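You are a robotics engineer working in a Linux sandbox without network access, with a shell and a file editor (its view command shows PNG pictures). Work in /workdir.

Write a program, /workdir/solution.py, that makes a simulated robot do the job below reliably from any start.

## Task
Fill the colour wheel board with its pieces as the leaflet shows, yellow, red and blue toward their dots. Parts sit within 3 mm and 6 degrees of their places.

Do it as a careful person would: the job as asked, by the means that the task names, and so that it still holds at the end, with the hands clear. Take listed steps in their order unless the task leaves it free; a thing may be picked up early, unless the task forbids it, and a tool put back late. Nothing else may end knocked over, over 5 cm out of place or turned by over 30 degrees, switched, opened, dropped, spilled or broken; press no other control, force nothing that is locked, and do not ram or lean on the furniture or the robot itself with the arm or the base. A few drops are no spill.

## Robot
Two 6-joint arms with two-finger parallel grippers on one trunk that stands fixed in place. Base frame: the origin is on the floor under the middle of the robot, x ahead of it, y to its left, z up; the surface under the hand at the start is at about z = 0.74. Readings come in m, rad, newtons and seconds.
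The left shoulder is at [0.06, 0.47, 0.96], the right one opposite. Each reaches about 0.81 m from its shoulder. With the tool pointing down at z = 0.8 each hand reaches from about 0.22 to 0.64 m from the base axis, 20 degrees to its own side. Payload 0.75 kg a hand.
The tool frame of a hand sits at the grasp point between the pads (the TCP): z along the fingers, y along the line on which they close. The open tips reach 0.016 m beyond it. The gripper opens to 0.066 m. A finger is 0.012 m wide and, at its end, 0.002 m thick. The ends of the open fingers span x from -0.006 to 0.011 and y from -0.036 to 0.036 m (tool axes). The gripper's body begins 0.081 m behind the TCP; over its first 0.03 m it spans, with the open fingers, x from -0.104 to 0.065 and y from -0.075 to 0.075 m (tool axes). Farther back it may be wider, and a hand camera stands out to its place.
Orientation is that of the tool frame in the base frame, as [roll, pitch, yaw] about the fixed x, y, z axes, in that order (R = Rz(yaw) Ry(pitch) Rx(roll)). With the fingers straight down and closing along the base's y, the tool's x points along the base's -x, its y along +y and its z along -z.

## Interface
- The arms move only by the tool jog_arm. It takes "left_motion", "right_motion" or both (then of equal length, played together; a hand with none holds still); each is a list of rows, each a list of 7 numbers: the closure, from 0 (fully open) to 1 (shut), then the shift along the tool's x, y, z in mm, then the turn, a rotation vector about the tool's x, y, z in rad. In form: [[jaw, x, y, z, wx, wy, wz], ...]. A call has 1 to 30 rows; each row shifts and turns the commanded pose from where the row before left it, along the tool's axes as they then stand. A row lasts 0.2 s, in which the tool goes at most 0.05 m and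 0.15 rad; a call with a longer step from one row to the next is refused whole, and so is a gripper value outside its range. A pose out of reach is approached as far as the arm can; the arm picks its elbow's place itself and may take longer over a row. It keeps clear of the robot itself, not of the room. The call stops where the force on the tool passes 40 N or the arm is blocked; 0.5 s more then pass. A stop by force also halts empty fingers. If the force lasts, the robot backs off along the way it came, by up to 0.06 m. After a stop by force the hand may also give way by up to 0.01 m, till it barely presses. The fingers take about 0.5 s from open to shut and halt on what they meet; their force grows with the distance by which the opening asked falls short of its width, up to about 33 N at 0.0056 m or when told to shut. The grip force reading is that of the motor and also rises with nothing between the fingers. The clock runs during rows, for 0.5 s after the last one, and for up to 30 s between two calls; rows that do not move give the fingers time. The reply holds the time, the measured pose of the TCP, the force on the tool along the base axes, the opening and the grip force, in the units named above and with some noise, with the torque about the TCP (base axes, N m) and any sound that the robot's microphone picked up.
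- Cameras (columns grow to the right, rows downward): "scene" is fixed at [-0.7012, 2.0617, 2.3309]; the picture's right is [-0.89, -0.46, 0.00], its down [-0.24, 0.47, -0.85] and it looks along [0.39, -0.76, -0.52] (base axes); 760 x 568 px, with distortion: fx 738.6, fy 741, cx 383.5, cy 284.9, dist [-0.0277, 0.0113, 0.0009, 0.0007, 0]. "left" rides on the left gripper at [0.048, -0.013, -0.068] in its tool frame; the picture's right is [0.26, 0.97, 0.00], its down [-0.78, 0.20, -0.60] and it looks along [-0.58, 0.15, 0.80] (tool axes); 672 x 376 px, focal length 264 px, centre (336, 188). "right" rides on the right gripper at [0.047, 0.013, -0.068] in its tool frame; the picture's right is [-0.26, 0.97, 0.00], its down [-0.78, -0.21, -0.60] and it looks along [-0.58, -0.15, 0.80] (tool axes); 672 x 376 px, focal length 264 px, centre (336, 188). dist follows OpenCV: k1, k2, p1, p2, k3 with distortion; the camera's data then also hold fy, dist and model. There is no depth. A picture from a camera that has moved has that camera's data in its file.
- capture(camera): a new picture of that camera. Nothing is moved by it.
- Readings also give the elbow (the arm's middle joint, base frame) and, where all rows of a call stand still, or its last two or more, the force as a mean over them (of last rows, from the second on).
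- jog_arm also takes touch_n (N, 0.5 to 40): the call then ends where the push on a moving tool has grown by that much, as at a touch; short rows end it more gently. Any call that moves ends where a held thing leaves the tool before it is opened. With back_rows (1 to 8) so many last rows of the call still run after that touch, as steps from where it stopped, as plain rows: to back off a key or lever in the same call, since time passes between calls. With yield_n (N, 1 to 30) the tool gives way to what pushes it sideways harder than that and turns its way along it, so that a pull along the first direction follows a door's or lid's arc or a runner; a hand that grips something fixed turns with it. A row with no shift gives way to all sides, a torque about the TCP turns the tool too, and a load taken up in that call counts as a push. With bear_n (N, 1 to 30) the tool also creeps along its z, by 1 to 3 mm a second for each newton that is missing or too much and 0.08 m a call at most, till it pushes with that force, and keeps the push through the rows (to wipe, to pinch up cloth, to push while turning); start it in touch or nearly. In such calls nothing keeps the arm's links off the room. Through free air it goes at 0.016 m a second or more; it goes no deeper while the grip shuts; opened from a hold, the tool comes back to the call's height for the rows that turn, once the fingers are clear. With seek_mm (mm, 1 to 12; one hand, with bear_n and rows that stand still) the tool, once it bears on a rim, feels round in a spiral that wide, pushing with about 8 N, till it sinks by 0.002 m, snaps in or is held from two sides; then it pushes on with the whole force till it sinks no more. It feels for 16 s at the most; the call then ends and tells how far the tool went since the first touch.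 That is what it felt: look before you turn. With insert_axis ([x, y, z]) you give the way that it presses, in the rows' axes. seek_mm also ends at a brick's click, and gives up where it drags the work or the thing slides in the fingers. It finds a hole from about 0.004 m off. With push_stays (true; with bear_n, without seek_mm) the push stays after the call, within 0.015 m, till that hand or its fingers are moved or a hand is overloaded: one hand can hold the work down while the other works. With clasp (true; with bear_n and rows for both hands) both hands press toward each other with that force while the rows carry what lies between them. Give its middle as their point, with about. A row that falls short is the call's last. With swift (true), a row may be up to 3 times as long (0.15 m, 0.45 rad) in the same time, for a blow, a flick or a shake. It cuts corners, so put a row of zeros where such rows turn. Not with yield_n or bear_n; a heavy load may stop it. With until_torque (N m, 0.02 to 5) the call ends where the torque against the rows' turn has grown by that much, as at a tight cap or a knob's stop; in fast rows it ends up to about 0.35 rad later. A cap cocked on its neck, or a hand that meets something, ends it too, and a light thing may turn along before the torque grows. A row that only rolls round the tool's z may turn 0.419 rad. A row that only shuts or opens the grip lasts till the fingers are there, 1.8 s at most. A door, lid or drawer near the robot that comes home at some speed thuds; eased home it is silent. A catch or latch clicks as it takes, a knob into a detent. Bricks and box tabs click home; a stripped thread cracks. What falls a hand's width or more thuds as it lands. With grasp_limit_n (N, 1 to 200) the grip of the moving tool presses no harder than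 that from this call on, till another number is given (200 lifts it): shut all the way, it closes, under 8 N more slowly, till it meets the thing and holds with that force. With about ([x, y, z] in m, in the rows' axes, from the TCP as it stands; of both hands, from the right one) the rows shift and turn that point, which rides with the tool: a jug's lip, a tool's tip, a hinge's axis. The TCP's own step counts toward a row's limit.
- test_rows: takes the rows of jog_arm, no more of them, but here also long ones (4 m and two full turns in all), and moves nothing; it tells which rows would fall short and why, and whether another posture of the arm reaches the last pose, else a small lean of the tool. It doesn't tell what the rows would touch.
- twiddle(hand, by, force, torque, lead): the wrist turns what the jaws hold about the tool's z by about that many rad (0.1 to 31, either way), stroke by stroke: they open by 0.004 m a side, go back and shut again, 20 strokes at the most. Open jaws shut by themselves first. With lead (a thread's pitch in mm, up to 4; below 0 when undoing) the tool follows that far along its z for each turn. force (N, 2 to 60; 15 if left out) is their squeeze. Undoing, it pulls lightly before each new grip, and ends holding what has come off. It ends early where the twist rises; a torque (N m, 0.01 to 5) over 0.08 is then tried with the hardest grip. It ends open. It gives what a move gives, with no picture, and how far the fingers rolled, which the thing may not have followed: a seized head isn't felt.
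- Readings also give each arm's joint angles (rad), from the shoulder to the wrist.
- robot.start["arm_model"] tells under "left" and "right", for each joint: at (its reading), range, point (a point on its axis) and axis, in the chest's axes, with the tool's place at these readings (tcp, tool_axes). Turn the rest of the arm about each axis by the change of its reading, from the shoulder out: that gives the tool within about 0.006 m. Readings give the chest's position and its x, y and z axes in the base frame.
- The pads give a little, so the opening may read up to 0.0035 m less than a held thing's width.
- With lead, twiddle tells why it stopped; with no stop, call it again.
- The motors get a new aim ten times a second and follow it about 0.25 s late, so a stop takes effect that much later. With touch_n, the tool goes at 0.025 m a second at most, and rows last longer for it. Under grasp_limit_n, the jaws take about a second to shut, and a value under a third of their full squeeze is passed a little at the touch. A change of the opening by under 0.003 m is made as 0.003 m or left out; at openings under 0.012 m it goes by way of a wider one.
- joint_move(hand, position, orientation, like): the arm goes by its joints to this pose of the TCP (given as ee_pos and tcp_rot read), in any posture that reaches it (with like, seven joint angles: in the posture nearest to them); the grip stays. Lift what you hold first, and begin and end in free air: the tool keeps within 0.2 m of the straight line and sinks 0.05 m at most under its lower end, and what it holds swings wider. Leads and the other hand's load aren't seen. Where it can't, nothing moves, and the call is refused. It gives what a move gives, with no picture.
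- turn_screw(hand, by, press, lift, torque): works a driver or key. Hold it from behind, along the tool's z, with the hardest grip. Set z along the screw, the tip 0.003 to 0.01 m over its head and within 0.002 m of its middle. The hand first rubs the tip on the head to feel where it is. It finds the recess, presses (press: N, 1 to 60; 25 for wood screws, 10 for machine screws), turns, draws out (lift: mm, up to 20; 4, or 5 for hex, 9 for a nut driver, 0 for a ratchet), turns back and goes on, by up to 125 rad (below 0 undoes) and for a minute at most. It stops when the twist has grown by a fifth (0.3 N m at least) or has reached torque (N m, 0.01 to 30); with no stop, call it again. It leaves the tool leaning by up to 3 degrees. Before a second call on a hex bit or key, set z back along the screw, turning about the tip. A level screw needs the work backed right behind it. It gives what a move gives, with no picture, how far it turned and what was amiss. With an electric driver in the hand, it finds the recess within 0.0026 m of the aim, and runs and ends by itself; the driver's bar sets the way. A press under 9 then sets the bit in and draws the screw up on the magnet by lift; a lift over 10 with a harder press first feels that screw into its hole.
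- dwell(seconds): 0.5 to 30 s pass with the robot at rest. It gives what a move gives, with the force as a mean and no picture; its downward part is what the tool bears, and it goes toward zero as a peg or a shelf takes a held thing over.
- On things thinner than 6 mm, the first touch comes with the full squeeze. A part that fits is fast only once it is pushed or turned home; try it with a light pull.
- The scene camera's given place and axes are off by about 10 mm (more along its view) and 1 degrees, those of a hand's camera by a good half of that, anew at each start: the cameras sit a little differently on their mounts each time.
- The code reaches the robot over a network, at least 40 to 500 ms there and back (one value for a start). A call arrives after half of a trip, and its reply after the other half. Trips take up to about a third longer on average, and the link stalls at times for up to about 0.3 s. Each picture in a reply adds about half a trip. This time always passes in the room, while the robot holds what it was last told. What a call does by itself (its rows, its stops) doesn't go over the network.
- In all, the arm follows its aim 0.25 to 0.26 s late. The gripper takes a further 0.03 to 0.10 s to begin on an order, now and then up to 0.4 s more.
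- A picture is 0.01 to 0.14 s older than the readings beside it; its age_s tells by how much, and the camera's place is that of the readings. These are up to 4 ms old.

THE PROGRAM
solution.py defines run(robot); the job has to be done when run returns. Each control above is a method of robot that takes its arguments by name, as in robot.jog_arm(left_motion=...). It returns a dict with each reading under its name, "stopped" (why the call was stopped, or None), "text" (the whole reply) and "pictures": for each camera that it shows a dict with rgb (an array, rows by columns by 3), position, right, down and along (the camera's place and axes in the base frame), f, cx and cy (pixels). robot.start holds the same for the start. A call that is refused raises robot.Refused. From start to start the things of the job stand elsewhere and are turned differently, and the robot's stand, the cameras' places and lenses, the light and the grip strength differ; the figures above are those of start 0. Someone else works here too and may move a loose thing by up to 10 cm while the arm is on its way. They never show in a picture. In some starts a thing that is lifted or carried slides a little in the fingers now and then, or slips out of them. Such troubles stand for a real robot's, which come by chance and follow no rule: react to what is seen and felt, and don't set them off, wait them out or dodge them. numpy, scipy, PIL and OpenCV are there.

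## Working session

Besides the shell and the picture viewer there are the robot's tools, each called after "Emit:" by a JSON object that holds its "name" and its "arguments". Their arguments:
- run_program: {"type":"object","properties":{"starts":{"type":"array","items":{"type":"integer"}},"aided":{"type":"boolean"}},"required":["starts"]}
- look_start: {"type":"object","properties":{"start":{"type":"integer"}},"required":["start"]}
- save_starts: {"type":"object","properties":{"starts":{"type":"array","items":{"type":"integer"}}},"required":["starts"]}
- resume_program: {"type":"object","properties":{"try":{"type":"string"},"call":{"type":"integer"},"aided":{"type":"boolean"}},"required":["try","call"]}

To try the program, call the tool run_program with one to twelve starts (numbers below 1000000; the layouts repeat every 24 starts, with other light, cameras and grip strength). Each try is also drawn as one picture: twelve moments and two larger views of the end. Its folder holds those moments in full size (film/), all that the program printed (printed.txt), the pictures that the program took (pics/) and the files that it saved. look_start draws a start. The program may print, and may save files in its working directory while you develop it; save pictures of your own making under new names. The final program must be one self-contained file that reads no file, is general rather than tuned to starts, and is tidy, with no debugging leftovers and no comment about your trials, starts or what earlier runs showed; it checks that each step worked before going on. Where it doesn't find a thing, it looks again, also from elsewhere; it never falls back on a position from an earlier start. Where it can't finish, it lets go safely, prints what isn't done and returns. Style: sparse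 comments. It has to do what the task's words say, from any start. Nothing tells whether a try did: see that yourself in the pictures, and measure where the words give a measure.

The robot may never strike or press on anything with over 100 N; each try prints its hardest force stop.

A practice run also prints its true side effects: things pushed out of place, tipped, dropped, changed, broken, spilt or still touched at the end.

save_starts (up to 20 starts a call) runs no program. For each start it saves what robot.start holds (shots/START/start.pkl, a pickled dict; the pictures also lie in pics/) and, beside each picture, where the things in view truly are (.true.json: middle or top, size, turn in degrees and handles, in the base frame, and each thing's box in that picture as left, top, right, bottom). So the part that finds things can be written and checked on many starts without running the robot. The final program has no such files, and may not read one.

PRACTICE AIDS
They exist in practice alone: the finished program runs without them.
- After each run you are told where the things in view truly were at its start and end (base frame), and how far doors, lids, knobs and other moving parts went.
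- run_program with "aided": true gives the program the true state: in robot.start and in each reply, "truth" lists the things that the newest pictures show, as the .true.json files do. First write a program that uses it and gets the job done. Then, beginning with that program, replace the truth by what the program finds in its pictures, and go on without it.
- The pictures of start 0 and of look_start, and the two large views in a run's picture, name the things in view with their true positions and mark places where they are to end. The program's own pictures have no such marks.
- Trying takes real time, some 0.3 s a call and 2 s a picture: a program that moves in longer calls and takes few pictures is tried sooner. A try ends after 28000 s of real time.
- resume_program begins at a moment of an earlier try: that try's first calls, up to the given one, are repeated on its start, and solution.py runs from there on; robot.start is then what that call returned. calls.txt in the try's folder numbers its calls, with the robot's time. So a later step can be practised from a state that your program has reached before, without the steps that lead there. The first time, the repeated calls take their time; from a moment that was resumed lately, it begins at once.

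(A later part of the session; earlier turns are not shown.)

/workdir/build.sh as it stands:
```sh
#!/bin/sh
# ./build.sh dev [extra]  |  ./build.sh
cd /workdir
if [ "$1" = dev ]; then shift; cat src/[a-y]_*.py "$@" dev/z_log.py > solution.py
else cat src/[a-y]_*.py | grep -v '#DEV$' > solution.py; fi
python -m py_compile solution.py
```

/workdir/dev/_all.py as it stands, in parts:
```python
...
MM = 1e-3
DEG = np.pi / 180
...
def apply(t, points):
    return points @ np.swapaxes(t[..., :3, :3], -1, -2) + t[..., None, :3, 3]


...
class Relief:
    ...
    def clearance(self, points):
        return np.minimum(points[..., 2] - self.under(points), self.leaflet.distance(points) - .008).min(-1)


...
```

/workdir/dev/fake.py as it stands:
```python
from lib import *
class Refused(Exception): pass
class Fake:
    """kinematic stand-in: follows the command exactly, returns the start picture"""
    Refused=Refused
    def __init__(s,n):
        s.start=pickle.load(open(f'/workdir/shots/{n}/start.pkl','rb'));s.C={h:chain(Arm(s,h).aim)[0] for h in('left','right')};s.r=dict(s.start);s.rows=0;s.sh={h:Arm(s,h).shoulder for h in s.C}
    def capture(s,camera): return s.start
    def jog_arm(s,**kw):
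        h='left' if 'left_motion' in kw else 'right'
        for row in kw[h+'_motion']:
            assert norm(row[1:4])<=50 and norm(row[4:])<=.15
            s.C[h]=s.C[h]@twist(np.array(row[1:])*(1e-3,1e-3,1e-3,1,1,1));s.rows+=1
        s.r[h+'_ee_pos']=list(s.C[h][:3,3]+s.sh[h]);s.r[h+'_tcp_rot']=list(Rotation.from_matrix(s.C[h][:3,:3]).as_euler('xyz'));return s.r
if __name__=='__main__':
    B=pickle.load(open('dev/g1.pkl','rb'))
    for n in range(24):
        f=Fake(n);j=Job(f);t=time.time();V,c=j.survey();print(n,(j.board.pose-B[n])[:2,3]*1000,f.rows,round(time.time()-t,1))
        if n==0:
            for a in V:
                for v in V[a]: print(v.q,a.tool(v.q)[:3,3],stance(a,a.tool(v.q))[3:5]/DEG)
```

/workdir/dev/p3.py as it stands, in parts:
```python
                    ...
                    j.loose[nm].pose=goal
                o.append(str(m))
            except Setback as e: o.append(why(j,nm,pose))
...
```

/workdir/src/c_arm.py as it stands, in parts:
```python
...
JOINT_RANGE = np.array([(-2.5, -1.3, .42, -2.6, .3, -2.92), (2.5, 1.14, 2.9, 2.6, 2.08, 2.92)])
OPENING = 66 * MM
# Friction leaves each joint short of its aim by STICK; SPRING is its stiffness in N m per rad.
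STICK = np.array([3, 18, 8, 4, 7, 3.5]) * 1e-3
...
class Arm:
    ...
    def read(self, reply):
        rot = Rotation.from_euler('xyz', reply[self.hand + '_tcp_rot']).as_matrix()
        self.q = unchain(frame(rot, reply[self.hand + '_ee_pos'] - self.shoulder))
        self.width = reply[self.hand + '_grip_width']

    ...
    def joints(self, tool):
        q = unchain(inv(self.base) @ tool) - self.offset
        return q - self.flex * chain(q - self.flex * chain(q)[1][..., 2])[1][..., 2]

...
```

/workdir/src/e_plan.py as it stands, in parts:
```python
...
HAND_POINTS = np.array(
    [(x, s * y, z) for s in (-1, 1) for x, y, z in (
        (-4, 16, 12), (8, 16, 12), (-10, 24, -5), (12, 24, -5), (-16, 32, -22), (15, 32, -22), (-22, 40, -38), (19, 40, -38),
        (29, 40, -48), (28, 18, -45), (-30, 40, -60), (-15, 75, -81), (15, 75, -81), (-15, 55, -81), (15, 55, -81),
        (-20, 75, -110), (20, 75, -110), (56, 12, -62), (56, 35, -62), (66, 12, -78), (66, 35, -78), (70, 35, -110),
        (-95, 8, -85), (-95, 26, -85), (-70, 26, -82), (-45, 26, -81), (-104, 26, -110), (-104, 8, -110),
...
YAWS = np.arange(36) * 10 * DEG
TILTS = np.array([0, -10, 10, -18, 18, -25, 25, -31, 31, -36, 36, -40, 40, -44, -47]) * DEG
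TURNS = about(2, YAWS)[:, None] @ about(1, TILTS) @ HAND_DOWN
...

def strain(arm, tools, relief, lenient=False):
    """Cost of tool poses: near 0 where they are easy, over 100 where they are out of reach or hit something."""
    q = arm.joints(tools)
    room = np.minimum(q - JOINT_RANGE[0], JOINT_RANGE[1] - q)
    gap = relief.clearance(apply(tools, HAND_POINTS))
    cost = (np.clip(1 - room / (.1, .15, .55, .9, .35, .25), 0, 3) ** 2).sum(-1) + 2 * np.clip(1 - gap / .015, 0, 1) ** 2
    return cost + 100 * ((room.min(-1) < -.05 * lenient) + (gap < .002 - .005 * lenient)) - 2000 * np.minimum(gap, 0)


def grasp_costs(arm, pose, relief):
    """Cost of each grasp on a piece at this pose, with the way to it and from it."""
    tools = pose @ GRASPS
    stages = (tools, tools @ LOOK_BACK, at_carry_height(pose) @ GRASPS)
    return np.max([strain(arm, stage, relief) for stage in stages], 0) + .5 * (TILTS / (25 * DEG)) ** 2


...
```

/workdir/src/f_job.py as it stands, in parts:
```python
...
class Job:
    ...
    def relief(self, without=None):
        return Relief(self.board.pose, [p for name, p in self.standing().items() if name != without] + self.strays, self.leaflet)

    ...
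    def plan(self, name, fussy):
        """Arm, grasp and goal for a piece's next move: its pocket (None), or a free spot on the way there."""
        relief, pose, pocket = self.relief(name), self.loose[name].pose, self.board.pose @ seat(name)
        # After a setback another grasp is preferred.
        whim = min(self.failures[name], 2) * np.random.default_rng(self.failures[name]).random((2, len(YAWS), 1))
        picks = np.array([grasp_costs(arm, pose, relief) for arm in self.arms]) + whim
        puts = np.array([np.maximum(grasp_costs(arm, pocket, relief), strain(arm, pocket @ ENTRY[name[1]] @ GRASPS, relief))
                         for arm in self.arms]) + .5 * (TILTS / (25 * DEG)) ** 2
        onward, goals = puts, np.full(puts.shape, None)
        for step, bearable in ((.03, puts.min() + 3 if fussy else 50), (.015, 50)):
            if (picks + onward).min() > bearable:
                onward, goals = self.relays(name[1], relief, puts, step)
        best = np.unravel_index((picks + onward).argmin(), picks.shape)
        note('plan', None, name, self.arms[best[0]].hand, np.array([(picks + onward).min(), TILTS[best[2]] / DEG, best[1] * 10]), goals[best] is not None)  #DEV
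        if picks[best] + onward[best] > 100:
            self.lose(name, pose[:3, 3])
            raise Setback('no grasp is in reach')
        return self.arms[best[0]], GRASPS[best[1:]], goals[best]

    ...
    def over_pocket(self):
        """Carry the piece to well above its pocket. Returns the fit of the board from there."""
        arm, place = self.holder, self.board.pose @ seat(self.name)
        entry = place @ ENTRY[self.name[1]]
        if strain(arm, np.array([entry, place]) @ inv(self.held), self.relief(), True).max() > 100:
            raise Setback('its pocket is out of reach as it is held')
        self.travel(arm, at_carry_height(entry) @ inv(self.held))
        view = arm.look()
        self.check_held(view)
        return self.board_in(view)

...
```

```bash
cd /workdir && sed -n 275,345p src/b_vision.py; cat dev/p4.py dev/p5.py
```

```text
        wooden = abs(knob - .2 * np.exp(35j * DEG)) < .22 and view.sample(mask, uv).mean() > .5
        knobbed = np.clip((abs(knob - self.paint) - .06) / .1, 0, 1) if wooden else .15
        painted = .15 if abs(self.hue - 37) < 13 and abs(self.paint) < .38 else 1
        eye = inv(fit.pose)[:3, 3]
        self.weight = self.score ** 2 * self.shown * knobbed * painted * min(1, 1.3 * eye[2] / norm(eye))


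def match_outline(like, eye):
    """Best kind, shift and turn of a piece in a map of likeness seen from above, 2 mm to a cell."""
    half = 38
    slant = -eye[:2] / eye[2] / (2 * MM)
    knob = np.int32(np.r_[np.zeros(2), slant * KNOB_H][[1, 0, 3, 2]] * 8 + half * 8 + .5).reshape(2, 2)
    best = []
    for kind, corners in OUTLINE.items():
        tries = []
        for yaw in np.arange(36) * 10 * DEG:
            top = corners @ about(2, yaw)[:2, :2].T / (2 * MM) + half
            body = np.zeros((2 * half + 1,) * 2, np.float32)
            for depth in (0, THICK / 2, THICK):
                cv2.fillPoly(body, [np.int32((top - slant * depth)[:, ::-1] * 8 + .5)], 1, cv2.LINE_8, 3)
            core = cv2.erode(body, np.ones((2, 2)))
            template = core - .8 * (cv2.dilate(body, cv2.getStructuringElement(cv2.MORPH_ELLIPSE, (7, 7))) - body)
            cv2.line(template, tuple(knob[0].tolist()), tuple(knob[1].tolist()), 0, 6, cv2.LINE_8, 3)
            score = cv2.matchTemplate(like, template, cv2.TM_CCORR) / np.abs(template).sum()
            cell = np.unravel_index(score.argmax(), score.shape)
            tries.append((score[cell], kind, (np.array(cell) + half - len(like) // 2) * 2 * MM, yaw))
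        tries.sort(key=lambda t: -t[0])
        best += tries[:1] + [next(t for t in tries if abs(wrap(t[3] - tries[0][3])) > 50 * DEG)]
    return sorted(best, key=lambda t: -t[0])


def find_pieces(view, mask, height, middle, half):
    """Pieces that lie flat with their top at this height, within half (x, y) of middle."""
    camera = view.pose
    xs, ys = (m + span(h + .11, 2 * MM) for m, h in zip(middle, half))
    cells = lift(grid(xs, ys), height).reshape(len(xs), len(ys), 3)
    points = apply(inv(camera), cells)
    uv = view.pixels(points)
    known = view.sample(mask, uv) * (points[..., 2] > .02) * (norm(points, axis=2) < 2.6 * (camera[2, 3] - height))
    chroma = chroma_of(view.sample(view.im, uv)) * known
    smooth = cv2.blur(chroma.real, (3, 3)) + 1j * cv2.blur(chroma.imag, (3, 3))
    seeds = np.zeros(smooth.shape)
    seeds[55:-55, 55:-55] = cv2.erode(abs(smooth), np.ones((3, 3)))[55:-55, 55:-55]
    found = []
    for _ in range(60):
        i, j = np.unravel_index(seeds.argmax(), seeds.shape)
        if seeds[i, j] < .17:
            break
        window = np.s_[i - 55:i + 56, j - 55:j + 56]
        soft = likeness(chroma[window], smooth[i, j] * .7)
        labels = cv2.connectedComponents(np.uint8(soft > .5))[1]
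        blob = np.uint8((labels == labels[55, 55]) & (soft > .5))
        blob[55, 55] = 1
        near = np.hypot(*np.mgrid[-55:56, -55:56]) < 25
        seeds[window][(cv2.dilate(blob, np.ones((5, 5))) > 0) & (near | (blob.sum() > 2500))] = 0
        if not 70 < blob.sum() < 2500:
            continue
        like = np.float32((2 * np.clip(2 * soft - .5, 0, 1) - 1) * known[window])
        tries = match_outline(like, camera[:3, 3] - cells[i, j])
        options = []
        for score, kind, offset, yaw in tries[:3]:
            if score > max(.35, tries[0][0] - .1):
                start = inv(camera) @ flat(cells[i, j] + lift(offset), yaw)
                paint = paint_of(view, start, kind, mask)[0]
                scale = np.clip(2.5 * MM * view.f / norm(start[:3, 3]), 2, 6)
                fit = Fit(view, start, piece_model(view, kind, paint, mask), [.005] * 3 + [DEG, DEG, 10 * DEG],
                          (1.5 * scale, scale, 2, 1.5))
                options.append(Sighting(kind, fit, mask, min(score / .7, 1)))
        if options:
            found.append(max(options, key=lambda s: s.score))
    kept = []
from fake import *
f=Fake(0);j=Job(f)
for bx,by in((.53,0),(.54,0),(.55,0),(.55,-.03),(.55,.06)):
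  for name in (('yellow','segment'),('lime','segment'),('amber','segment')):
    j.board=Thing('board',flat((bx,by,BOARD_Z),0));j.leaflet=Leaflet(flat(j.board.pose[:3,3]+(.135,-.015,-BOARD_H),0))
    j.placed={n:Thing(n[1],seat(n)) for n in ORDER[:ORDER.index(name)]};relief=j.relief();pocket=j.board.pose@seat(name)
    best=None
    for arm in j.arms:
        T=np.array([pocket@GRASPS,pocket@GRASPS@LOOK_BACK,at_carry_height(pocket)@GRASPS,pocket@ENTRY['segment']@GRASPS])
        q=arm.joints(T);room=np.minimum(q-JOINT_RANGE[0],JOINT_RANGE[1]-q).min(-1)
        P=apply(T,HAND_POINTS);g=np.minimum(P[...,2]-relief.under(P),relief.leaflet.distance(P)-.008)
        m=np.minimum(room*.05,g.min(-1)).min(0);k=np.unravel_index(m.argmax(),m.shape)
        if best is None or m[k]>best[0]: best=(m[k],arm.hand,k[0]*10,round(TILTS[k[1]]/DEG),room[:,k[0],k[1]],g[:,k[0],k[1]].min(-1)*1e3,HAND_POINTS[g[3][k].argmin()]*1e3)
    print(bx,by,name[0],*best[1:])
from fake import *
B=pickle.load(open('dev/g1.pkl','rb'))
for n in range(24):
    f=Fake(n); o=None
    for p in glob.glob(f'shots/{n}/pics/*.true.json'):
        for t in json.load(open(p))['things']:
            if tuple(t['name'].split()) not in ORDER and 'board' in t['name']: o=t['centre']
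    y=B[n][:3,3]+(.094,0,0)
    print(n,np.round(B[n][:2,3]*1e3),o,np.round(f.sh['left']*1e3),np.round(f.sh['right']*1e3),round(min(norm((y-s)[:2]) for s in f.sh.values()),3))
```

```bash
cd /workdir && python - <<'E'
import re
s=open('src/e_plan.py').read()
old=s[s.index('def strain('):s.index('def grasp_costs')]
new='''def strain(arm, tools, relief, leeway=1):
    """Cost of tool poses: near 0 where they are easy, over 20 where tight, over 100 where out of reach or blocked."""
    q = arm.joints(tools)
    room = np.minimum(q - JOINT_RANGE[0], JOINT_RANGE[1] - q)
    gap = relief.clearance(apply(tools, HAND_POINTS))
    cost = (np.clip(1 - room / (.1, .15, .55, .9, .35, .25), 0, 3) ** 2).sum(-1) + 2 * np.clip(1 - gap / .015, 0, 1) ** 2
    excess = np.maximum(-(room / JOINT_RESERVE).min(-1), (.002 - gap) / .005)
    return cost + np.where(excess > 0, 20 + 10 * excess, 0) + 100 * (excess > leeway)


'''
s=s.replace(old,new)
s=s.replace("TILTS = np.array([0, -10, 10, -18, 18, -25, 25, -31, 31, -36, 36, -40, 40, -44, -47]) * DEG","TILTS = np.array([0, -10, 10, -18, 18, -25, 25, -31, 31, -36, 36, -40, 40, -43, -46, -49]) * DEG")
open('src/e_plan.py','w').write(s)
s=open('src/c_arm.py').read()
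s=s.replace("OPENING = 66 * MM\n","JOINT_RESERVE = np.array([.05, .04, .12, .05, .06, .05])\nOPENING = 66 * MM\n")
open('src/c_arm.py','w').write(s)
s=open('src/f_job.py').read()
s=s.replace("self.relief(), True).max() > 100","self.relief(), 2).max() > 100")
s=s.replace("((.03, puts.min() + 3 if fussy else 50), (.015, 50))","((.03, puts.min() + (3 if fussy else 15)), (.015, puts.min() + 15))")
open('src/f_job.py','w').write(s)
s=open('dev/p3.py').read()
s=s.replace("o.append(str(m))","o.append(str(m)+(f'({w[0]:.0f},{w[1]:.0f})' if w[0]>20 else ''))")
open('dev/p3.py','w').write(s)
E
nproc; export OMP_NUM_THREADS=1; (for g in "21 14 18" "6 7 5" "0 1 2" "3 4 8" "9 10 11" "12 13 15" "16 17 19" "20 22 23"; do python dev/p3.py $g & done; wait) | sort -n
```

```text
2
0 16 [ 0.44 -0.11] 01110 [('red', 'segment') [ 0.19 -0.27] pick 145 seat 0 entry 0 both 0] 1000000001 25 99
1 16 [ 0.49 -0.04] 0000001101000001 36 38
2 16 [0.5  0.01] 0000101101000001 40 48
3 16 [ 0.51 -0.04] 0011001101000000 36 69
4 16 [0.48 0.05] 0000000101000000 31 24
5 16 [0.49 0.05] 100 [('yellow', 'kite') [0.24 0.23] pick 187 seat 1 entry 0 both 1] 001100000000 36 36
6 16 [0.55 0.06] 010010110100001 [('amber', 'segment') [-0.15 -0.03] pick 0 seat 27 entry 24 both 138]  40 94
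7 16 [ 0.53 -0.07] 00110011001(27,-40)00001 40 48
8 16 [0.44 0.03] 0000100100000000 25 29
9 16 [0.49 0.02] 0001101100000001 36 64
10 16 [ 0.45 -0.  ] 0000000101100001 31 66
11 16 [ 0.48 -0.06] 0010000001000000 40 26
12 16 [0.5  0.02] 0000100101000001 36 66
13 16 [0.5  0.06] 0000100100000000 36 24
14 16 [ 0.55 -0.03] 00011001(37,-43)1011000(28,-43)1 46 110
15 16 [0.49 0.05] 1000100100000000 36 41
16 16 [0.52 0.07] 1000100100000000 36 43
17 16 [0.45 0.09] 0000000100000000 31 17
18 16 [ 0.52 -0.01] 0 [('orange', 'triangle') [ 0.07 -0.11] pick 137 seat 1 entry 0 both 1] 001001(27,-43)01000001 43 22
19 16 [0.5  0.05] 0000101100000001 36 60
20 16 [0.45 0.01] 0001000101000000 36 35
21 16 [ 0.55 -0.01] 000010 [('yellow', 'segment') [-0.09  0.41] pick 0 seat 138 entry 33 both 145] 101000001 43 72
22 16 [0.38 0.05] 00000001000(29,-40)00000 40 74
23 16 [ 0.42 -0.09] 0011001001000001 36 64
```

```bash
cd /workdir && ./build.sh dev && wc -l solution.py
```

```text
1653 solution.py
```

Emit:
{"name": "run_program", "arguments": {"starts": [21,6,0,5,18,14], "aided": true}}

```text
start 21: the program ran to its end; ended at 1709 s after 892 calls; force stops 0; side effects: none; picture: runs/013_start21/film.png
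truly, at the start (base frame, m): yellow segment middle [0.458, 0.403, 0.752], turned 42.0 degrees; amber segment middle [0.65, 0.124, 0.753], turned 177.0 degrees; orange segment middle [0.569, 0.287, 0.752], turned 121.0 degrees; vermilion segment middle [0.354, -0.411, 0.753], turned -43.0 degrees; red segment middle [0.46, -0.216, 0.752], turned 81.0 degrees; magenta segment middle [0.403, -0.054, 0.753], turned 132.0 degrees; violet segment middle [0.46, -0.493, 0.752], turned 102.0 degrees; indigo segment middle [0.47, 0.227, 0.753], turned -69.0 degrees; blue segment middle [0.635, -0.141, 0.752], turned -160.0 degrees; turquoise segment middle [0.394, 0.301, 0.753], turned 133.0 degrees; green segment middle [0.409, -0.323, 0.752], turned 84.0 degrees; lime segment middle [0.417, 0.069, 0.753], turned -99.0 degrees; yellow kite middle [0.662, 0.292, 0.752], turned -99.0 degrees; red kite middle [0.609, 0.431, 0.752], turned 103.0 degrees; blue kite middle [0.565, 0.187, 0.752], turned 26.0 degrees; orange triangle middle [0.53, -0.411, 0.752], turned 104.0 degrees
truly, at the end (base frame, m): yellow segment middle [0.458, 0.403, 0.752], turned 42.0 degrees; amber segment middle [0.626, -0.046, 0.769], turned -120.0 degrees; orange segment middle [0.591, -0.081, 0.768], turned -150.0 degrees; red segment middle [0.499, -0.081, 0.768], turned 150.0 degrees; magenta segment middle [0.465, -0.047, 0.769], turned 120.0 degrees; violet segment middle [0.452, 0.0, 0.768], turned 90.0 degrees; indigo segment middle [0.465, 0.046, 0.769], turned 60.0 degrees; blue segment middle [0.498, 0.081, 0.768], turned 30.0 degrees; turquoise segment middle [0.545, 0.093, 0.769], turned 0.0 degrees; green segment middle [0.592, 0.08, 0.768], turned -30.0 degrees; red kite middle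 [0.527, -0.032, 0.768], turned 150.0 degrees; blue kite middle [0.528, 0.032, 0.768], turned 30.0 degrees; orange triangle middle [0.572, -0.047, 0.768], turned -150.0 degrees; violet triangle middle [0.49, 0.0, 0.768], turned 90.0 degrees; green triangle middle [0.572, 0.047, 0.768], turned -30.0 degrees; back batten middle [0.49, 0.555, 0.744], turned -90.0 degrees
Yellow segment: no grasp is in reach.
Yellow segment: no grasp is in reach.
Yellow segment: no grasp is in reach.
Yellow segment: no grasp is in reach.
Yellow segment: no grasp is in reach.
Yellow segment: no grasp is in reach.
Yellow segment: no grasp is in reach.
Yellow segment: no grasp is in reach.
Green segment: the board cannot be made out.
Green segment: the board cannot be made out.
Green segment: the board cannot be made out.
Green segment: the board cannot be made out.
Green segment: the board cannot be made out.
Green segment: the board cannot be made out.
Green segment: the board cannot be made out.
Violet segment: the board cannot be made out.
Violet segment: it is not where it was.
Violet segment: it is not where it was.
Violet segment: it is not where it was.
Violet segment: it does not lie flat in its pocket.
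Violet segment: its pocket is out of reach as it is held.
Violet segment: the board cannot be made out.
Orange segment: it is not where it was.
Magenta segment: it does not go into its pocket.
Amber segment: the board cannot be made out.
Amber segment: the board cannot be made out.
Amber segment: the board cannot be made out.
Amber segment: it is not where it was.
Not in their places: yellow segment
calls 893 sim 1708.9 real 2016 cpu 161

start 6: the program ran to its end; ended at 1368 s after 758 calls; force stops 0; side effects: none; picture: runs/013_start6/film.png
truly, at the start (base frame, m): yellow segment middle [0.514, 0.345, 0.752], turned 127.0 degrees; amber segment middle [0.399, 0.024, 0.753], turned 25.0 degrees; orange segment middle [0.416, 0.183, 0.752], turned -152.0 degrees; vermilion segment middle [0.755, -0.319, 0.753], turned -139.0 degrees; red segment middle [0.433, -0.128, 0.752], turned 80.0 degrees; magenta segment middle [0.434, -0.206, 0.753], turned 3.0 degrees; violet segment middle [0.442, -0.418, 0.752], turned -73.0 degrees; indigo segment middle [0.573, 0.48, 0.753], turned 119.0 degrees; blue segment middle [0.525, -0.105, 0.752], turned -147.0 degrees; turquoise segment middle [0.497, 0.445, 0.753], turned -137.0 degrees; green segment middle [0.637, -0.41, 0.752], turned -119.0 degrees; lime segment middle [0.419, 0.342, 0.753], turned 68.0 degrees; yellow kite middle [0.597, 0.344, 0.752], turned 170.0 degrees; red kite middle [0.729, 0.398, 0.752], turned -173.0 degrees; blue kite middle [0.605, 0.209, 0.752], turned -145.0 degrees; orange triangle middle [0.522, -0.323, 0.752], turned 156.0 degrees
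truly, at the end (base frame, m): yellow segment middle [0.638, 0.05, 0.768], turned -90.0 degrees; amber segment middle [0.625, 0.003, 0.769], turned -120.0 degrees; orange segment middle [0.592, -0.031, 0.768], turned -149.0 degrees; vermilion segment middle [0.545, -0.043, 0.769], turned 180.0 degrees; red segment middle [0.499, -0.031, 0.768], turned 150.0 degrees; magenta segment middle [0.464, 0.003, 0.769], turned 120.0 degrees; violet segment middle [0.452, 0.05, 0.768], turned 90.0 degrees; indigo segment middle [0.465, 0.097, 0.769], turned 60.0 degrees; blue segment middle [0.499, 0.131, 0.768], turned 30.0 degrees; turquoise segment middle [0.545, 0.143, 0.769], turned 0.0 degrees; green segment middle [0.592, 0.13, 0.768], turned -30.0 degrees; lime segment middle [0.625, 0.097, 0.769], turned -60.0 degrees; yellow kite middle [0.58, 0.051, 0.768], turned -92.0 degrees; red kite middle [0.526, 0.018, 0.768], turned 150.0 degrees; blue kite middle [0.527, 0.082, 0.768], turned 31.0 degrees; orange triangle middle [0.573, 0.003, 0.768], turned -150.0 degrees
Violet triangle: it is not where it was.
Violet triangle: it does not lie flat in its pocket.
Violet triangle: it has been moved.
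Green segment: the board cannot be made out.
Green segment: the board cannot be made out.
Green segment: the board cannot be made out.
Green segment: the board cannot be made out.
Violet segment: the board cannot be made out.
Violet segment: the board cannot be made out.
Orange segment: the board cannot be made out.
Orange segment: the board cannot be made out.
Orange segment: the board cannot be made out.
All 18 pieces lie in their places.
calls 759 sim 1367.6 real 1626 cpu 121

start 0: the program ran to its end; ended at 1328 s after 691 calls; force stops 0; side effects: none; picture: runs/013_start0/film.png
truly, at the start (base frame, m): yellow segment middle [0.341, 0.282, 0.752], turned 23.0 degrees; amber segment middle [0.29, 0.178, 0.753], turned 89.0 degrees; orange segment middle [0.425, 0.08, 0.752], turned 87.0 degrees; vermilion segment middle [0.315, -0.532, 0.753], turned 128.0 degrees; red segment middle [0.633, -0.383, 0.752], turned 105.0 degrees; magenta segment middle [0.339, -0.263, 0.753], turned -25.0 degrees; violet segment middle [0.281, -0.434, 0.752], turned 145.0 degrees; indigo segment middle [0.316, 0.343, 0.753], turned 170.0 degrees; blue segment middle [0.428, -0.258, 0.752], turned -168.0 degrees; turquoise segment middle [0.413, 0.196, 0.753], turned -111.0 degrees; green segment middle [0.462, -0.567, 0.752], turned -51.0 degrees; lime segment middle [0.331, 0.029, 0.753], turned 31.0 degrees; yellow kite middle [0.519, 0.2, 0.752], turned -87.0 degrees; red kite middle [0.476, 0.3, 0.752], turned 103.0 degrees; blue kite middle [0.506, 0.057, 0.752], turned -137.0 degrees; orange triangle middle [0.519, -0.424, 0.752], turned 4.0 degrees
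truly, at the end (base frame, m): yellow segment middle [0.538, -0.1, 0.768], turned -90.0 degrees; amber segment middle [0.526, -0.146, 0.769], turned -120.0 degrees; orange segment middle [0.492, -0.18, 0.768], turned -150.0 degrees; vermilion segment middle [0.445, -0.193, 0.769], turned 180.0 degrees; red segment middle [0.398, -0.18, 0.768], turned 150.0 degrees; magenta segment middle [0.365, -0.147, 0.769], turned 120.0 degrees; violet segment middle [0.352, -0.1, 0.768], turned 90.0 degrees; indigo segment middle [0.364, -0.054, 0.769], turned 60.0 degrees; blue segment middle [0.399, -0.019, 0.768], turned 30.0 degrees; turquoise segment middle [0.445, -0.007, 0.769], turned 1.0 degrees; green segment middle [0.491, -0.02, 0.768], turned -30.0 degrees; lime segment middle [0.526, -0.054, 0.769], turned -60.0 degrees; yellow kite middle [0.482, -0.1, 0.768], turned -89.0 degrees; red kite middle [0.428, -0.131, 0.768], turned 150.0 degrees; blue kite middle [0.427, -0.068, 0.768], turned 30.0 degrees; orange triangle middle [0.472, -0.147, 0.768], turned -150.0 degrees
truly, parts that move: teal mailer left inner wall turns from 90 (shut) to 0 (open) degrees: 0 at the start, 0 to 0 on the way, 0 at the end
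Violet triangle: it does not lie flat in its pocket.
Orange triangle: it does not lie flat in its pocket.
Orange triangle: it does not lie flat in its pocket.
Orange segment: the board cannot be made out.
Magenta segment: it is not where it was.
Magenta segment: it does not go into its pocket.
All 18 pieces lie in their places.
calls 692 sim 1327.8 real 1508 cpu 97

start 5: the program ran to its end; ended at 1159 s after 626 calls; force stops 0; side effects: none; picture: runs/013_start5/film.png
truly, at the start (base frame, m): yellow segment middle [0.598, 0.249, 0.752], turned 176.0 degrees; amber segment middle [0.368, 0.437, 0.753], turned -31.0 degrees; orange segment middle [0.458, 0.271, 0.752], turned 24.0 degrees; vermilion segment middle [0.387, -0.199, 0.753], turned 4.0 degrees; red segment middle [0.451, -0.291, 0.752], turned 44.0 degrees; magenta segment middle [0.337, -0.099, 0.753], turned 93.0 degrees; violet segment middle [0.418, -0.397, 0.752], turned -88.0 degrees; indigo segment middle [0.434, 0.339, 0.753], turned -180.0 degrees; blue segment middle [0.346, 0.02, 0.752], turned -175.0 degrees; turquoise segment middle [0.545, 0.352, 0.753], turned -140.0 degrees; green segment middle [0.41, -0.101, 0.752], turned 175.0 degrees; lime segment middle [0.346, 0.261, 0.753], turned 147.0 degrees; yellow kite middle [0.735, 0.282, 0.752], turned -44.0 degrees; red kite middle [0.531, 0.458, 0.752], turned 37.0 degrees; blue kite middle [0.37, 0.167, 0.752], turned -35.0 degrees; orange triangle middle [0.603, -0.356, 0.752], turned -14.0 degrees
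truly, at the end (base frame, m): yellow segment middle [0.588, 0.05, 0.768], turned -90.0 degrees; amber segment middle [0.575, 0.003, 0.769], turned -120.0 degrees; orange segment middle [0.542, -0.03, 0.768], turned -150.0 degrees; vermilion segment middle [0.495, -0.043, 0.769], turned -180.0 degrees; red segment middle [0.448, -0.03, 0.768], turned 150.0 degrees; magenta segment middle [0.414, 0.004, 0.769], turned 120.0 degrees; violet segment middle [0.402, 0.05, 0.768], turned 90.0 degrees; indigo segment middle [0.415, 0.097, 0.769], turned 60.0 degrees; lime segment middle [0.575, 0.096, 0.769], turned -60.0 degrees; yellow kite middle [0.531, 0.051, 0.768], turned -90.0 degrees; red kite middle [0.477, 0.018, 0.768], turned 150.0 degrees; blue kite middle [0.478, 0.081, 0.768], turned 30.0 degrees; orange triangle middle [0.523, 0.004, 0.768], turned -150.0 degrees; violet triangle middle [0.441, 0.049, 0.768], turned 90.0 degrees; green triangle middle [0.522, 0.097, 0.768], turned -30.0 degrees; back batten middle [0.44, 0.551, 0.744], turned -90.0 degrees
Orange triangle: it is not where it was.
Blue kite: it does not lie flat in its pocket.
Yellow segment: it does not lie flat in its pocket.
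The orange segment does not lie flat in its pocket.
Orange segment: it has been moved.
Orange segment: it has been moved.
Orange segment: it has been moved.
All 18 pieces lie in their places.
calls 627 sim 1158.5 real 1265 cpu 103

start 18: the program ran to its end; ended at 1374 s after 739 calls; force stops 3, the hardest at 54 N; side effects: wheel kite blue is still touched; picture: runs/013_start18/film.png
truly, at the start (base frame, m): yellow segment middle [0.516, 0.413, 0.752], turned -47.0 degrees; amber segment middle [0.37, 0.078, 0.753], turned 38.0 degrees; orange segment middle [0.679, 0.423, 0.752], turned -169.0 degrees; vermilion segment middle [0.457, -0.149, 0.753], turned 87.0 degrees; red segment middle [0.591, -0.355, 0.752], turned 99.0 degrees; magenta segment middle [0.363, -0.267, 0.753], turned -100.0 degrees; violet segment middle [0.663, -0.327, 0.752], turned 105.0 degrees; indigo segment middle [0.446, 0.294, 0.753], turned -62.0 degrees; blue segment middle [0.376, -0.186, 0.752], turned 170.0 degrees; turquoise segment middle [0.34, 0.186, 0.753], turned 40.0 degrees; lime segment middle [0.339, -0.05, 0.753], turned -156.0 degrees; yellow kite middle [0.467, 0.19, 0.752], turned 65.0 degrees; red kite middle [0.573, 0.152, 0.752], turned 127.0 degrees; blue kite middle [0.331, 0.284, 0.752], turned -104.0 degrees; orange triangle middle [0.588, -0.114, 0.752], turned 68.0 degrees; violet triangle middle [0.501, -0.325, 0.752], turned -48.0 degrees
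truly, at the end (base frame, m): amber segment middle [0.576, -0.046, 0.769], turned -120.0 degrees; orange segment middle [0.541, -0.081, 0.768], turned -150.0 degrees; vermilion segment middle [0.495, -0.093, 0.769], turned 180.0 degrees; red segment middle [0.449, -0.081, 0.768], turned 150.0 degrees; violet segment middle [0.402, 0.0, 0.768], turned 90.0 degrees; indigo segment middle [0.415, 0.047, 0.769], turned 60.0 degrees; orange triangle middle [0.522, -0.047, 0.768], turned -150.0 degrees; back batten middle [0.44, 0.555, 0.744], turned -90.0 degrees; back batten middle [0.44, 0.501, 0.744], turned -90.0 degrees; teal mailer left inner wall middle [0.457, -0.595, 0.741], turned to 0.0 degrees (shut 90.0, open 0.0); teal mailer left wall top middle [0.457, -0.631, 0.741], turned to 0.0 degrees (shut 90.0, open 0.0); teal mailer left front ear middle [0.366, -0.679, 0.741], turned to -0.0 degrees (shut 90.0, open 0.0); teal mailer left outer wall middle [0.457, -0.668, 0.741], turned to -0.0 degrees (shut 90.0, open 0.0); teal mailer left back ear middle [0.549, -0.679, 0.741], turned to 0.0 degrees (shut 90.0, open 0.0); thumb nut middle [0.595, 0.54, 0.746], turned -90.0 degrees; teal mailer front wall middle [0.365, -0.8, 0.741], turned to 0.0 degrees (shut 90.0, open 0.0)
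truly, parts that move: teal mailer left inner wall turns from 90 (shut) to 0 (open) degrees: 0 at the start, 0 to 0 on the way, 0 at the end; teal mailer left wall top turns from 90 (shut) to 0 (open) degrees: 0 at the start, 0 to 0 on the way, 0 at the end; teal mailer left front ear turns from 90 (shut) to 0 (open) degrees: -0 at the start, -0 to -0 on the way, -0 at the end; teal mailer left outer wall turns from 90 (shut) to 0 (open) degrees: -0 at the start, -0 to -0 on the way, -0 at the end; teal mailer left back ear turns from 90 (shut) to 0 (open) degrees: 0 at the start, 0 to 0 on the way, 0 at the end; teal mailer front wall turns from 90 (shut) to 0 (open) degrees: 0 at the start, 0 to 0 on the way, 0 at the end
Violet triangle: it does not lie flat in its pocket.
Orange triangle: it does not lie flat in its pocket.
Blue kite: its pocket is out of reach as it is held.
Blue kite: something lies under it.
Blue kite: something lies under it.
Blue kite: something lies under it.
Blue kite: something lies under it.
Blue kite: it is not where it was.
Blue kite: it was not found.
STOP 286 stopped in row 2 (left hand): the force on the tool passed its limit at 42 N (the readings are from after the stop); the commanded pose is now the measured one
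Red kite: the left arm was stopped: stopped in row 2 (left hand): the force on the tool passed its limit at 42 N (the readings are from after the stop); the commanded pose is now the measured one.
Red kite: the fingers missed the knob.
Red kite: it has been moved.
STOP 577 stopped in row 3 (left hand): the force on the tool passed its limit at 54 N (the readings are from after the stop); the commanded pose is now the measured one
Turquoise segment: the left arm was stopped: stopped in row 3 (left hand): the force on the tool passed its limit at 54 N (the readings are from after the stop); the commanded pose is now the measured one.
STOP 583 stopped in row 2 (left hand): the force on the tool passed its limit at 49 N (the readings are from after the stop); the commanded pose is now the measured one
Turquoise segment: the left arm was stopped: stopped in row 2 (left hand): the force on the tool passed its limit at 49 N (the readings are from after the stop); the commanded pose is now the measured one.
Amber segment: the board cannot be made out.
Not in their places: blue kite
calls 740 sim 1373.5 real 1772 cpu 144

start 14: the program ran to its end; ended at 1435 s after 837 calls; force stops 1, the hardest at 40 N; side effects: none; picture: runs/013_start14/film.png
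truly, at the start (base frame, m): yellow segment middle [0.387, 0.449, 0.752], turned -158.0 degrees; amber segment middle [0.392, 0.193, 0.753], turned 20.0 degrees; orange segment middle [0.428, 0.371, 0.752], turned -126.0 degrees; vermilion segment middle [0.45, -0.125, 0.753], turned -84.0 degrees; red segment middle [0.586, -0.491, 0.752], turned -122.0 degrees; magenta segment middle [0.555, -0.195, 0.753], turned 67.0 degrees; violet segment middle [0.454, -0.38, 0.752], turned 91.0 degrees; indigo segment middle [0.401, 0.271, 0.753], turned 175.0 degrees; blue segment middle [0.448, -0.228, 0.752], turned -40.0 degrees; green segment middle [0.39, -0.383, 0.752], turned 45.0 degrees; lime segment middle [0.422, 0.128, 0.753], turned 162.0 degrees; yellow kite middle [0.665, 0.273, 0.752], turned -108.0 degrees; red kite middle [0.608, 0.433, 0.752], turned 84.0 degrees; blue kite middle [0.483, 0.211, 0.752], turned 84.0 degrees; orange triangle middle [0.698, -0.416, 0.752], turned 161.0 degrees; violet triangle middle [0.665, -0.293, 0.752], turned -18.0 degrees
truly, at the end (base frame, m): yellow segment middle [0.387, 0.449, 0.752], turned -158.0 degrees; amber segment middle [0.626, -0.046, 0.769], turned -120.0 degrees; vermilion segment middle [0.545, -0.093, 0.769], turned -180.0 degrees; red segment middle [0.499, -0.081, 0.768], turned 150.0 degrees; magenta segment middle [0.464, -0.047, 0.769], turned 120.0 degrees; violet segment middle [0.452, 0.0, 0.768], turned 90.0 degrees; indigo segment middle [0.464, 0.047, 0.769], turned 60.0 degrees; blue segment middle [0.499, 0.08, 0.768], turned 30.0 degrees; turquoise segment middle [0.545, 0.093, 0.769], turned 0.0 degrees; green segment middle [0.592, 0.081, 0.768], turned -30.0 degrees; lime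 segment middle [0.625, 0.047, 0.769], turned -60.0 degrees; yellow kite middle [0.581, 0.0, 0.768], turned -90.0 degrees; red kite middle [0.527, -0.032, 0.768], turned 149.0 degrees; blue kite middle [0.529, 0.031, 0.768], turned 30.0 degrees; orange triangle middle [0.572, -0.047, 0.768], turned -150.0 degrees; violet triangle middle [0.492, -0.001, 0.768], turned 89.0 degrees
truly, parts that move: teal mailer left front ear turns from 90 (shut) to 0 (open) degrees: -0 at the start, -0 to -0 on the way, -0 at the end; teal mailer left inner wall turns from 90 (shut) to 0 (open) degrees: 0 at the start, 0 to 0 on the way, 0 at the end; teal mailer left wall top turns from 90 (shut) to 0 (open) degrees: 0 at the start, 0 to 0 on the way, 0 at the end
Violet triangle: it does not lie flat in its pocket.
Violet triangle: it does not go into its pocket.
Violet triangle: it cannot be made out in the fingers.
Violet triangle: it does not lie flat in its pocket.
Violet triangle: it does not lie flat in its pocket.
STOP 308 stopped in row 4 (left hand): the force on the tool passed its limit at 40 N (the readings are from after the stop); the commanded pose is now the measured one
Yellow kite: the left arm was stopped: stopped in row 4 (left hand): the force on the tool passed its limit at 40 N (the readings are from after the stop); the commanded pose is now the measured one.
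Yellow segment: no grasp is in reach.
Yellow segment: no grasp is in reach.
Yellow segment: no grasp is in reach.
Yellow segment: no grasp is in reach.
Yellow segment: no grasp is in reach.
Yellow segment: no grasp is in reach.
Yellow segment: no grasp is in reach.
Yellow segment: no grasp is in reach.
Green segment: the board cannot be made out.
Violet segment: the board cannot be made out.
Violet segment: it cannot be made out in the fingers.
Amber segment: the board cannot be made out.
Amber segment: it does not lie flat in its pocket.
Amber segment: the board cannot be made out.
Not in their places: yellow segment
calls 838 sim 1434.7 real 1719 cpu 136
```

```bash
cd /workdir && sed -n 1,130p runs/013_start18/notes.txt | cut -c1-170
```

```text
38 survey 18 0 10 [497.6  -1.3] -0.2382
38 plan ('green', 'triangle') right [  4. -25. 170.] True
40 pick 0.83/165 1 0.7147 -3.382 [ 0.2 -0.   0.   0.   0.  -0.1]
46 held 0.74/165 0.741 [-0.1 -0.   0.3  0.2  0.5  0. ] 11.5
48 held 0.62/165 0.6244 [ 0.5 -0.1  0.5  0.1  0.4 -0.1] 11.5
49 down [ 1.9 -1.6  0.1  0.3 -0.1  0.4]
51 plan ('green', 'triangle') left [  1. -18. 260.] False
54 pick 0.89/122 1 0.8782 0.2415 [-1.1 -1.6  0.   0.   0.   0.5]
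59 held 0.61/97 0.6076 [ 0.2  0.8  0.4  0.2 -0.  -0.1] 11.5
61 held 0.37/101 0.369 [-0.4 -2.  -1.1 -0.4  0.1 -0.1] 11.5
61 board 0.81/280 [ 0.3 -0.5  1.9  0.1  0.1 -0.1]
63 held 0.47/103 0.4718 [-0.   0.  -0.3  0.   0.   0.1] 11.5
63 board 0.76/237 [ 0.3 -0.2  0.1 -0.   0.   0.1]
64 above [-4.1 -0.  10.9] [14.6 -0.3  9.5 -0. ]
65 entry [-2.2  1.3  0.4] [4.  0.2 9.2 0.3]
66 slid [-0.8 -0.2  0.4] [ 3.8 -0.1  8.7  0.4]
67 level [ 1.4 -1.3  4.1] [ 4.  -0.  -0.2 -0.1]
68 press [ 1.  -1.4  1.8] [ 1.6  0.1 -0.5 -0.1]
69 press [ 1.5 -1.2 -0.5] [-0.8  0.2 -0.6 -0.1]
73 board 0.69/393 [-0.2  0.2 -0.5  0.   0.1  0. ]
73 seated 0.8436 [-0.6  0.5  0.2] 0.9327 [-0.5  0.9  1.2  1.6  3.   0.1]
73 truth ([0.52, 0.044, 0.816], -30.0, 10)
73 plan ('violet', 'triangle') right [ 0.6 10.  30. ] False
76 pick 0.86/151 1 0.8598 -9.663 [ 0.  -0.4  0.   0.   0.   0.1]
81 held 0.73/148 0.7254 [ 0.2  0.2 -0.8  0.1 -0.1 -0.6] 11.5
83 held 0.62/145 0.6234 [ 0.4  0.3 -0.2  0.1 -0.2  0.2] 11.5
83 board 0.82/273 [-0.1 -0.9  0.1  0.2 -0.1 -0. ]
85 held 0.51/134 0.5112 [ 0.4  0.1  0.3 -0.2  0.  -1. ] 11.5
85 board 0.83/202 [-0.3 -0.1  0.2  0.  -0.   0.1]
89 above [-4.   0.3  5.8] [ 9.9  0.4 10.6  0.1]
90 entry [-4.6 -0.5  4.6] [ 8.7  0.2 10.7  0.1]
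91 entry [-3.2  2.6  0.4] [ 4.4  0.8 10.4 -0.5]
92 slid [1.  1.7 0.8] [ 4.7  1.4 10.2 -0.5]
93 level [ 1.9 -1.3  3.3] [ 3.3 -0.6 -0.2  0.1]
94 press [ 1.7 -1.5  1.4] [ 1.3 -0.4 -0.5 -0. ]
95 press [ 1.2 -1.9  0.9] [ 0.8 -0.5 -0.4  0. ]
99 board 0.60/342 [-0.1 -0.   0.   0.1  0.  -0. ]
99 seated 0.7052 [-2.9 -2.6  0.7] 0.8851 [-3.  -3.   2.   0.7  0.2  0.6]
99 SETBACK ('violet', 'triangle') it does not lie flat in its pocket
99 plan ('violet', 'triangle') right [ 0.9 10.  30. ] False
101 pick 0.88/151 0 0.8818 -0.2305 [ 0.  -0.2  0.4  0.3  0.   0. ]
106 held 0.65/119 0.6439 [ 1.1  0.3 -3.5  1.1 -3.7  0.1] 11.5
108 held 0.66/130 0.6633 [-0.9 -0.4  0.4 -0.5  1.   0.1] 11.5
108 board 0.79/277 [-0.2 -0.6  0.1  0.2 -0.  -0.1]
110 held 0.66/148 0.6615 [ 0.1  0.1  0.1 -0.5  0.8 -0.1] 11.5
110 board 0.83/214 [-0.  -0.1  0.2  0.  -0.  -0. ]
111 above [-3.6  0.9  9.3] [13.5 -0.3 10.8  0.1]
112 entry [-5.2 -2.3  4.3] [ 8.6 -1.1 11.2  0.1]
113 entry [-5.5 -0.6  1.3] [ 5.6 -0.8 11.1 -0.4]
114 slid [0.8 0.3 0.9] [ 5.   0.4 10.8 -0.4]
115 level [ 2.3 -2.1  3.5] [ 3.5 -0.3 -0.1 -0. ]
116 press [ 1.8 -2.2  2.4] [ 2.3 -0.2 -0.1 -0. ]
117 press [ 0.7 -3.   1. ] [ 1.  -0.3 -0.2  0. ]
121 board 0.61/345 [ 0.1  0.1 -0.   0.   0.   0.1]
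121 seated 0.8446 [-0.9 -2.4 -0. ] 0.89 [-1.  -2.5  1.1  0.   1.3 -0. ]
121 truth ([0.442, 0.003, 0.768], 90.0, 0)
121 plan ('orange', 'triangle') right [ 4. 25. 80.] True
124 pick 0.77/106 0 0.7727 -2.766 [-0.6  1.4  0.   0.   0.  -0.1]
129 held 0.87/73 0.8714 [ 0.  -0.4  0.4 -0.6  0.1  0. ] 11.5
132 held 0.87/72 0.8706 [-0.1  0.2  0.3 -0.1  0.  -0.2] 11.5
133 down [-0.6  1.8 -0.3  0.2 -0.3 -0.1]
135 plan ('orange', 'triangle') right [  1. -18. 100.] False
137 pick 0.87/114 1 0.8678 0.5647 [ 0.6 -1.3  0.   0.   0.   0.1]
142 held 0.69/114 0.6924 [ 0.  -0.3  0.9  0.3  0.   0.3] 11.5
144 held 0.83/112 0.8324 [ 0.  -0.4 -0.  -0.9 -0.  -0.2] 11.5
144 board 0.64/340 [ 0.8  0.4  0.7 -0.   0.1  0.1]
146 held 0.70/112 0.7035 [ 0.1 -0.4  0.3 -0.7 -0.2  0.1] 11.5
146 board 0.58/295 [ 0.2  0.   0.2  0.1 -0.  -0. ]
150 above [-4.7  0.4  8.3] [12.2 -0.2 10.1 -0.2]
151 entry [-3.4  0.6  8.5] [12.2 -0.3  9.6  0.3]
152 entry [-5.1 -1.   3.2] [ 7.2 -0.9 10.3 -0.2]
153 slid [-0.  -0.4  1.8] [ 5.1 -0.7  8.5 -0.2]
154 level [ 0.8 -0.4  1.3] [ 1.3 -0.1 -0.1 -0.1]
155 press [ 0.7 -0.3  0.8] [ 0.8 -0.1 -0.1 -0. ]
159 board 0.59/463 [-0.1 -0.  -0.3  0.  -0.  -0. ]
159 seated 0.7268 [-1.6  2.8 -0.3] 0.7642 [-1.5 -2.3  3.4  1.9 -6.3 -0.8]
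159 SETBACK ('orange', 'triangle') it does not lie flat in its pocket
159 plan ('orange', 'triangle') right [  1.2 -18.  120. ] False
161 pick 0.78/143 0 0.7786 -0.555 [-0.2  3.4 -1.8 -2.5  5.5  0.6]
166 held 0.77/103 0.7704 [-0.1  0.1 -0.7  0.7  0.5 -0.3] 11.5
168 held 0.76/104 0.7607 [-0.2  0.2 -0.5  0.3  0.3 -0.1] 11.5
168 board 0.67/387 [ 0.3  0.6  0.7 -0.1  0.   0.1]
170 held 0.68/105 0.6784 [ 0.2 -0.2  0.4 -0.1 -0.1 -0.1] 11.5
170 board 0.73/281 [ 0.4  0.1 -0.  -0.  -0.  -0.1]
172 above [-3.7  0.6  9.9] [13.9  0.3 10.3 -0.2]
173 entry [-4.6 -1.7  0.7] [ 4.7 -0.1 10.3  0.3]
174 slid [-0.9 -4.   0.1] [ 4.1 -1.  10.3  0.3]
175 level [ 2.  -1.4  2.1] [ 2.   0.6 -0.3 -0.3]
176 press [ 1.9 -1.2  1.7] [ 1.5  0.3 -0.4 -0. ]
177 press [ 1.9 -1.2  0.7] [ 0.4  0.4 -0.7  0. ]
181 board 0.63/492 [ 0.  -0.2 -0.4  0.   0.   0. ]
181 seated 0.8361 [ 0.7 -0.2 -0.2] 0.7527 [ 0.9 -0.9  1.   0.3 -0.6 -0.1]
181 truth ([0.522, -0.047, 0.768], -150.0, 0)
181 plan ('blue', 'kite') left [ 1. 10. 30.] False
184 pick 0.90/110 1 0.9022 0.7722 [ 1.3  0.5  0.   0.   0.  -0.3]
189 held 0.73/60 0.726 [ 0.7  0.6 -0.9  0.5 -0.7 -0.1] 11.5
192 held 0.59/72 0.586 [ -0.2  -0.4  -2.9 -19.9  31.4   1.9] 11.4
192 board 0.68/386 [-0.7  0.5  0.5 -0.2 -0.1 -0. ]
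194 held 0.47/72 0.4697 [-0.3 -0.1  0.1 -0.1  0.2  0.4] 11.4
194 board 0.62/298 [-0.4  0.1  0.8 -0.1 -0.1 -0. ]
198 above [15.8  5.6 -9.6] [ 5.1 -5.  22.1  0.5]
199 entry [15.6  5.7 -9.5] [ 5.4 -4.5 22.4  0.8]
200 slid [17.1  5.3 -9.4] [ 5.4 -4.5 22.2  0.6]
201 SETBACK ('blue', 'kite') its pocket is out of reach as it is held
203 held 0.53/75 0.5331 [-0.7 -0.5 -1.6  0.2 -0.7 -0.8] 11.4
204 down [22.7 66.6 54.  21.4  9.8 10.2]
205 down [ 14.8 -18.8  26.8   6.3  -3.4   5.8]
206 down [-18.2  -9.7  12.8   2.3   1.7   4.2]
206 SETBACK ('blue', 'kite') something lies under it
209 held 0.44/76 0.4368 [-1.  -0.8  0.1 -0.1  0.   0.4] 11.4
210 down [ 17.4  18.   58.2  15.3 -14.4  18.3]
211 down [-14.8  40.4  36.1  19.4 -13.3  15.6]
212 down [-25.8  57.9  37.1  26.8 -14.9  14.1]
212 SETBACK ('blue', 'kite') something lies under it
215 held 0.54/75 0.5376 [ 1.2  0.7 -0.3  0.2 -0.4  0.1] 11.4
216 down [  4.5 -60.8  30.5 -22.2 -24.2   1.6]
217 down [-14.6 -83.5  23.7 -28.6 -13.   -6.8]
218 down [ -87.  -117.4    9.2  -36.9    8.4  -16.3]
218 SETBACK ('blue', 'kite') something lies under it
222 held 0.51/71 0.5114 [ 0.4  0.5  2.  -0.4  0.9  1.1] 11.4
223 down [ 66.  160.1  28.1  41.9 -20.4 153.9]
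224 down [ 234.2 -322.8  202.9  -56.8   55.4   81.5]
225 down [ 229.6 -330.6  335.   -94.3   83.4   57.7]
225 SETBACK ('blue', 'kite') something lies under it
229 held 0.49/72 0.485 [ 0.2 -0.2 -0.9  0.2 -0.8 -0.7] 11.4
230 down [-167.1  -48.9   43.6  -25.9   13.9  -35.4]
231 down [-154.   -25.7   37.6   -4.7   29.6  -18.5]
232 down [-128.5  -78.5   -1.7  -14.2   29.3   -9.9]
234 plan ('blue', 'kite') left [  1.2 -10.  190. ] False
237 pick 0.00/0 0 0 144.5 [ 4.9 -0.1  0.   0.   0.   4. ]
```

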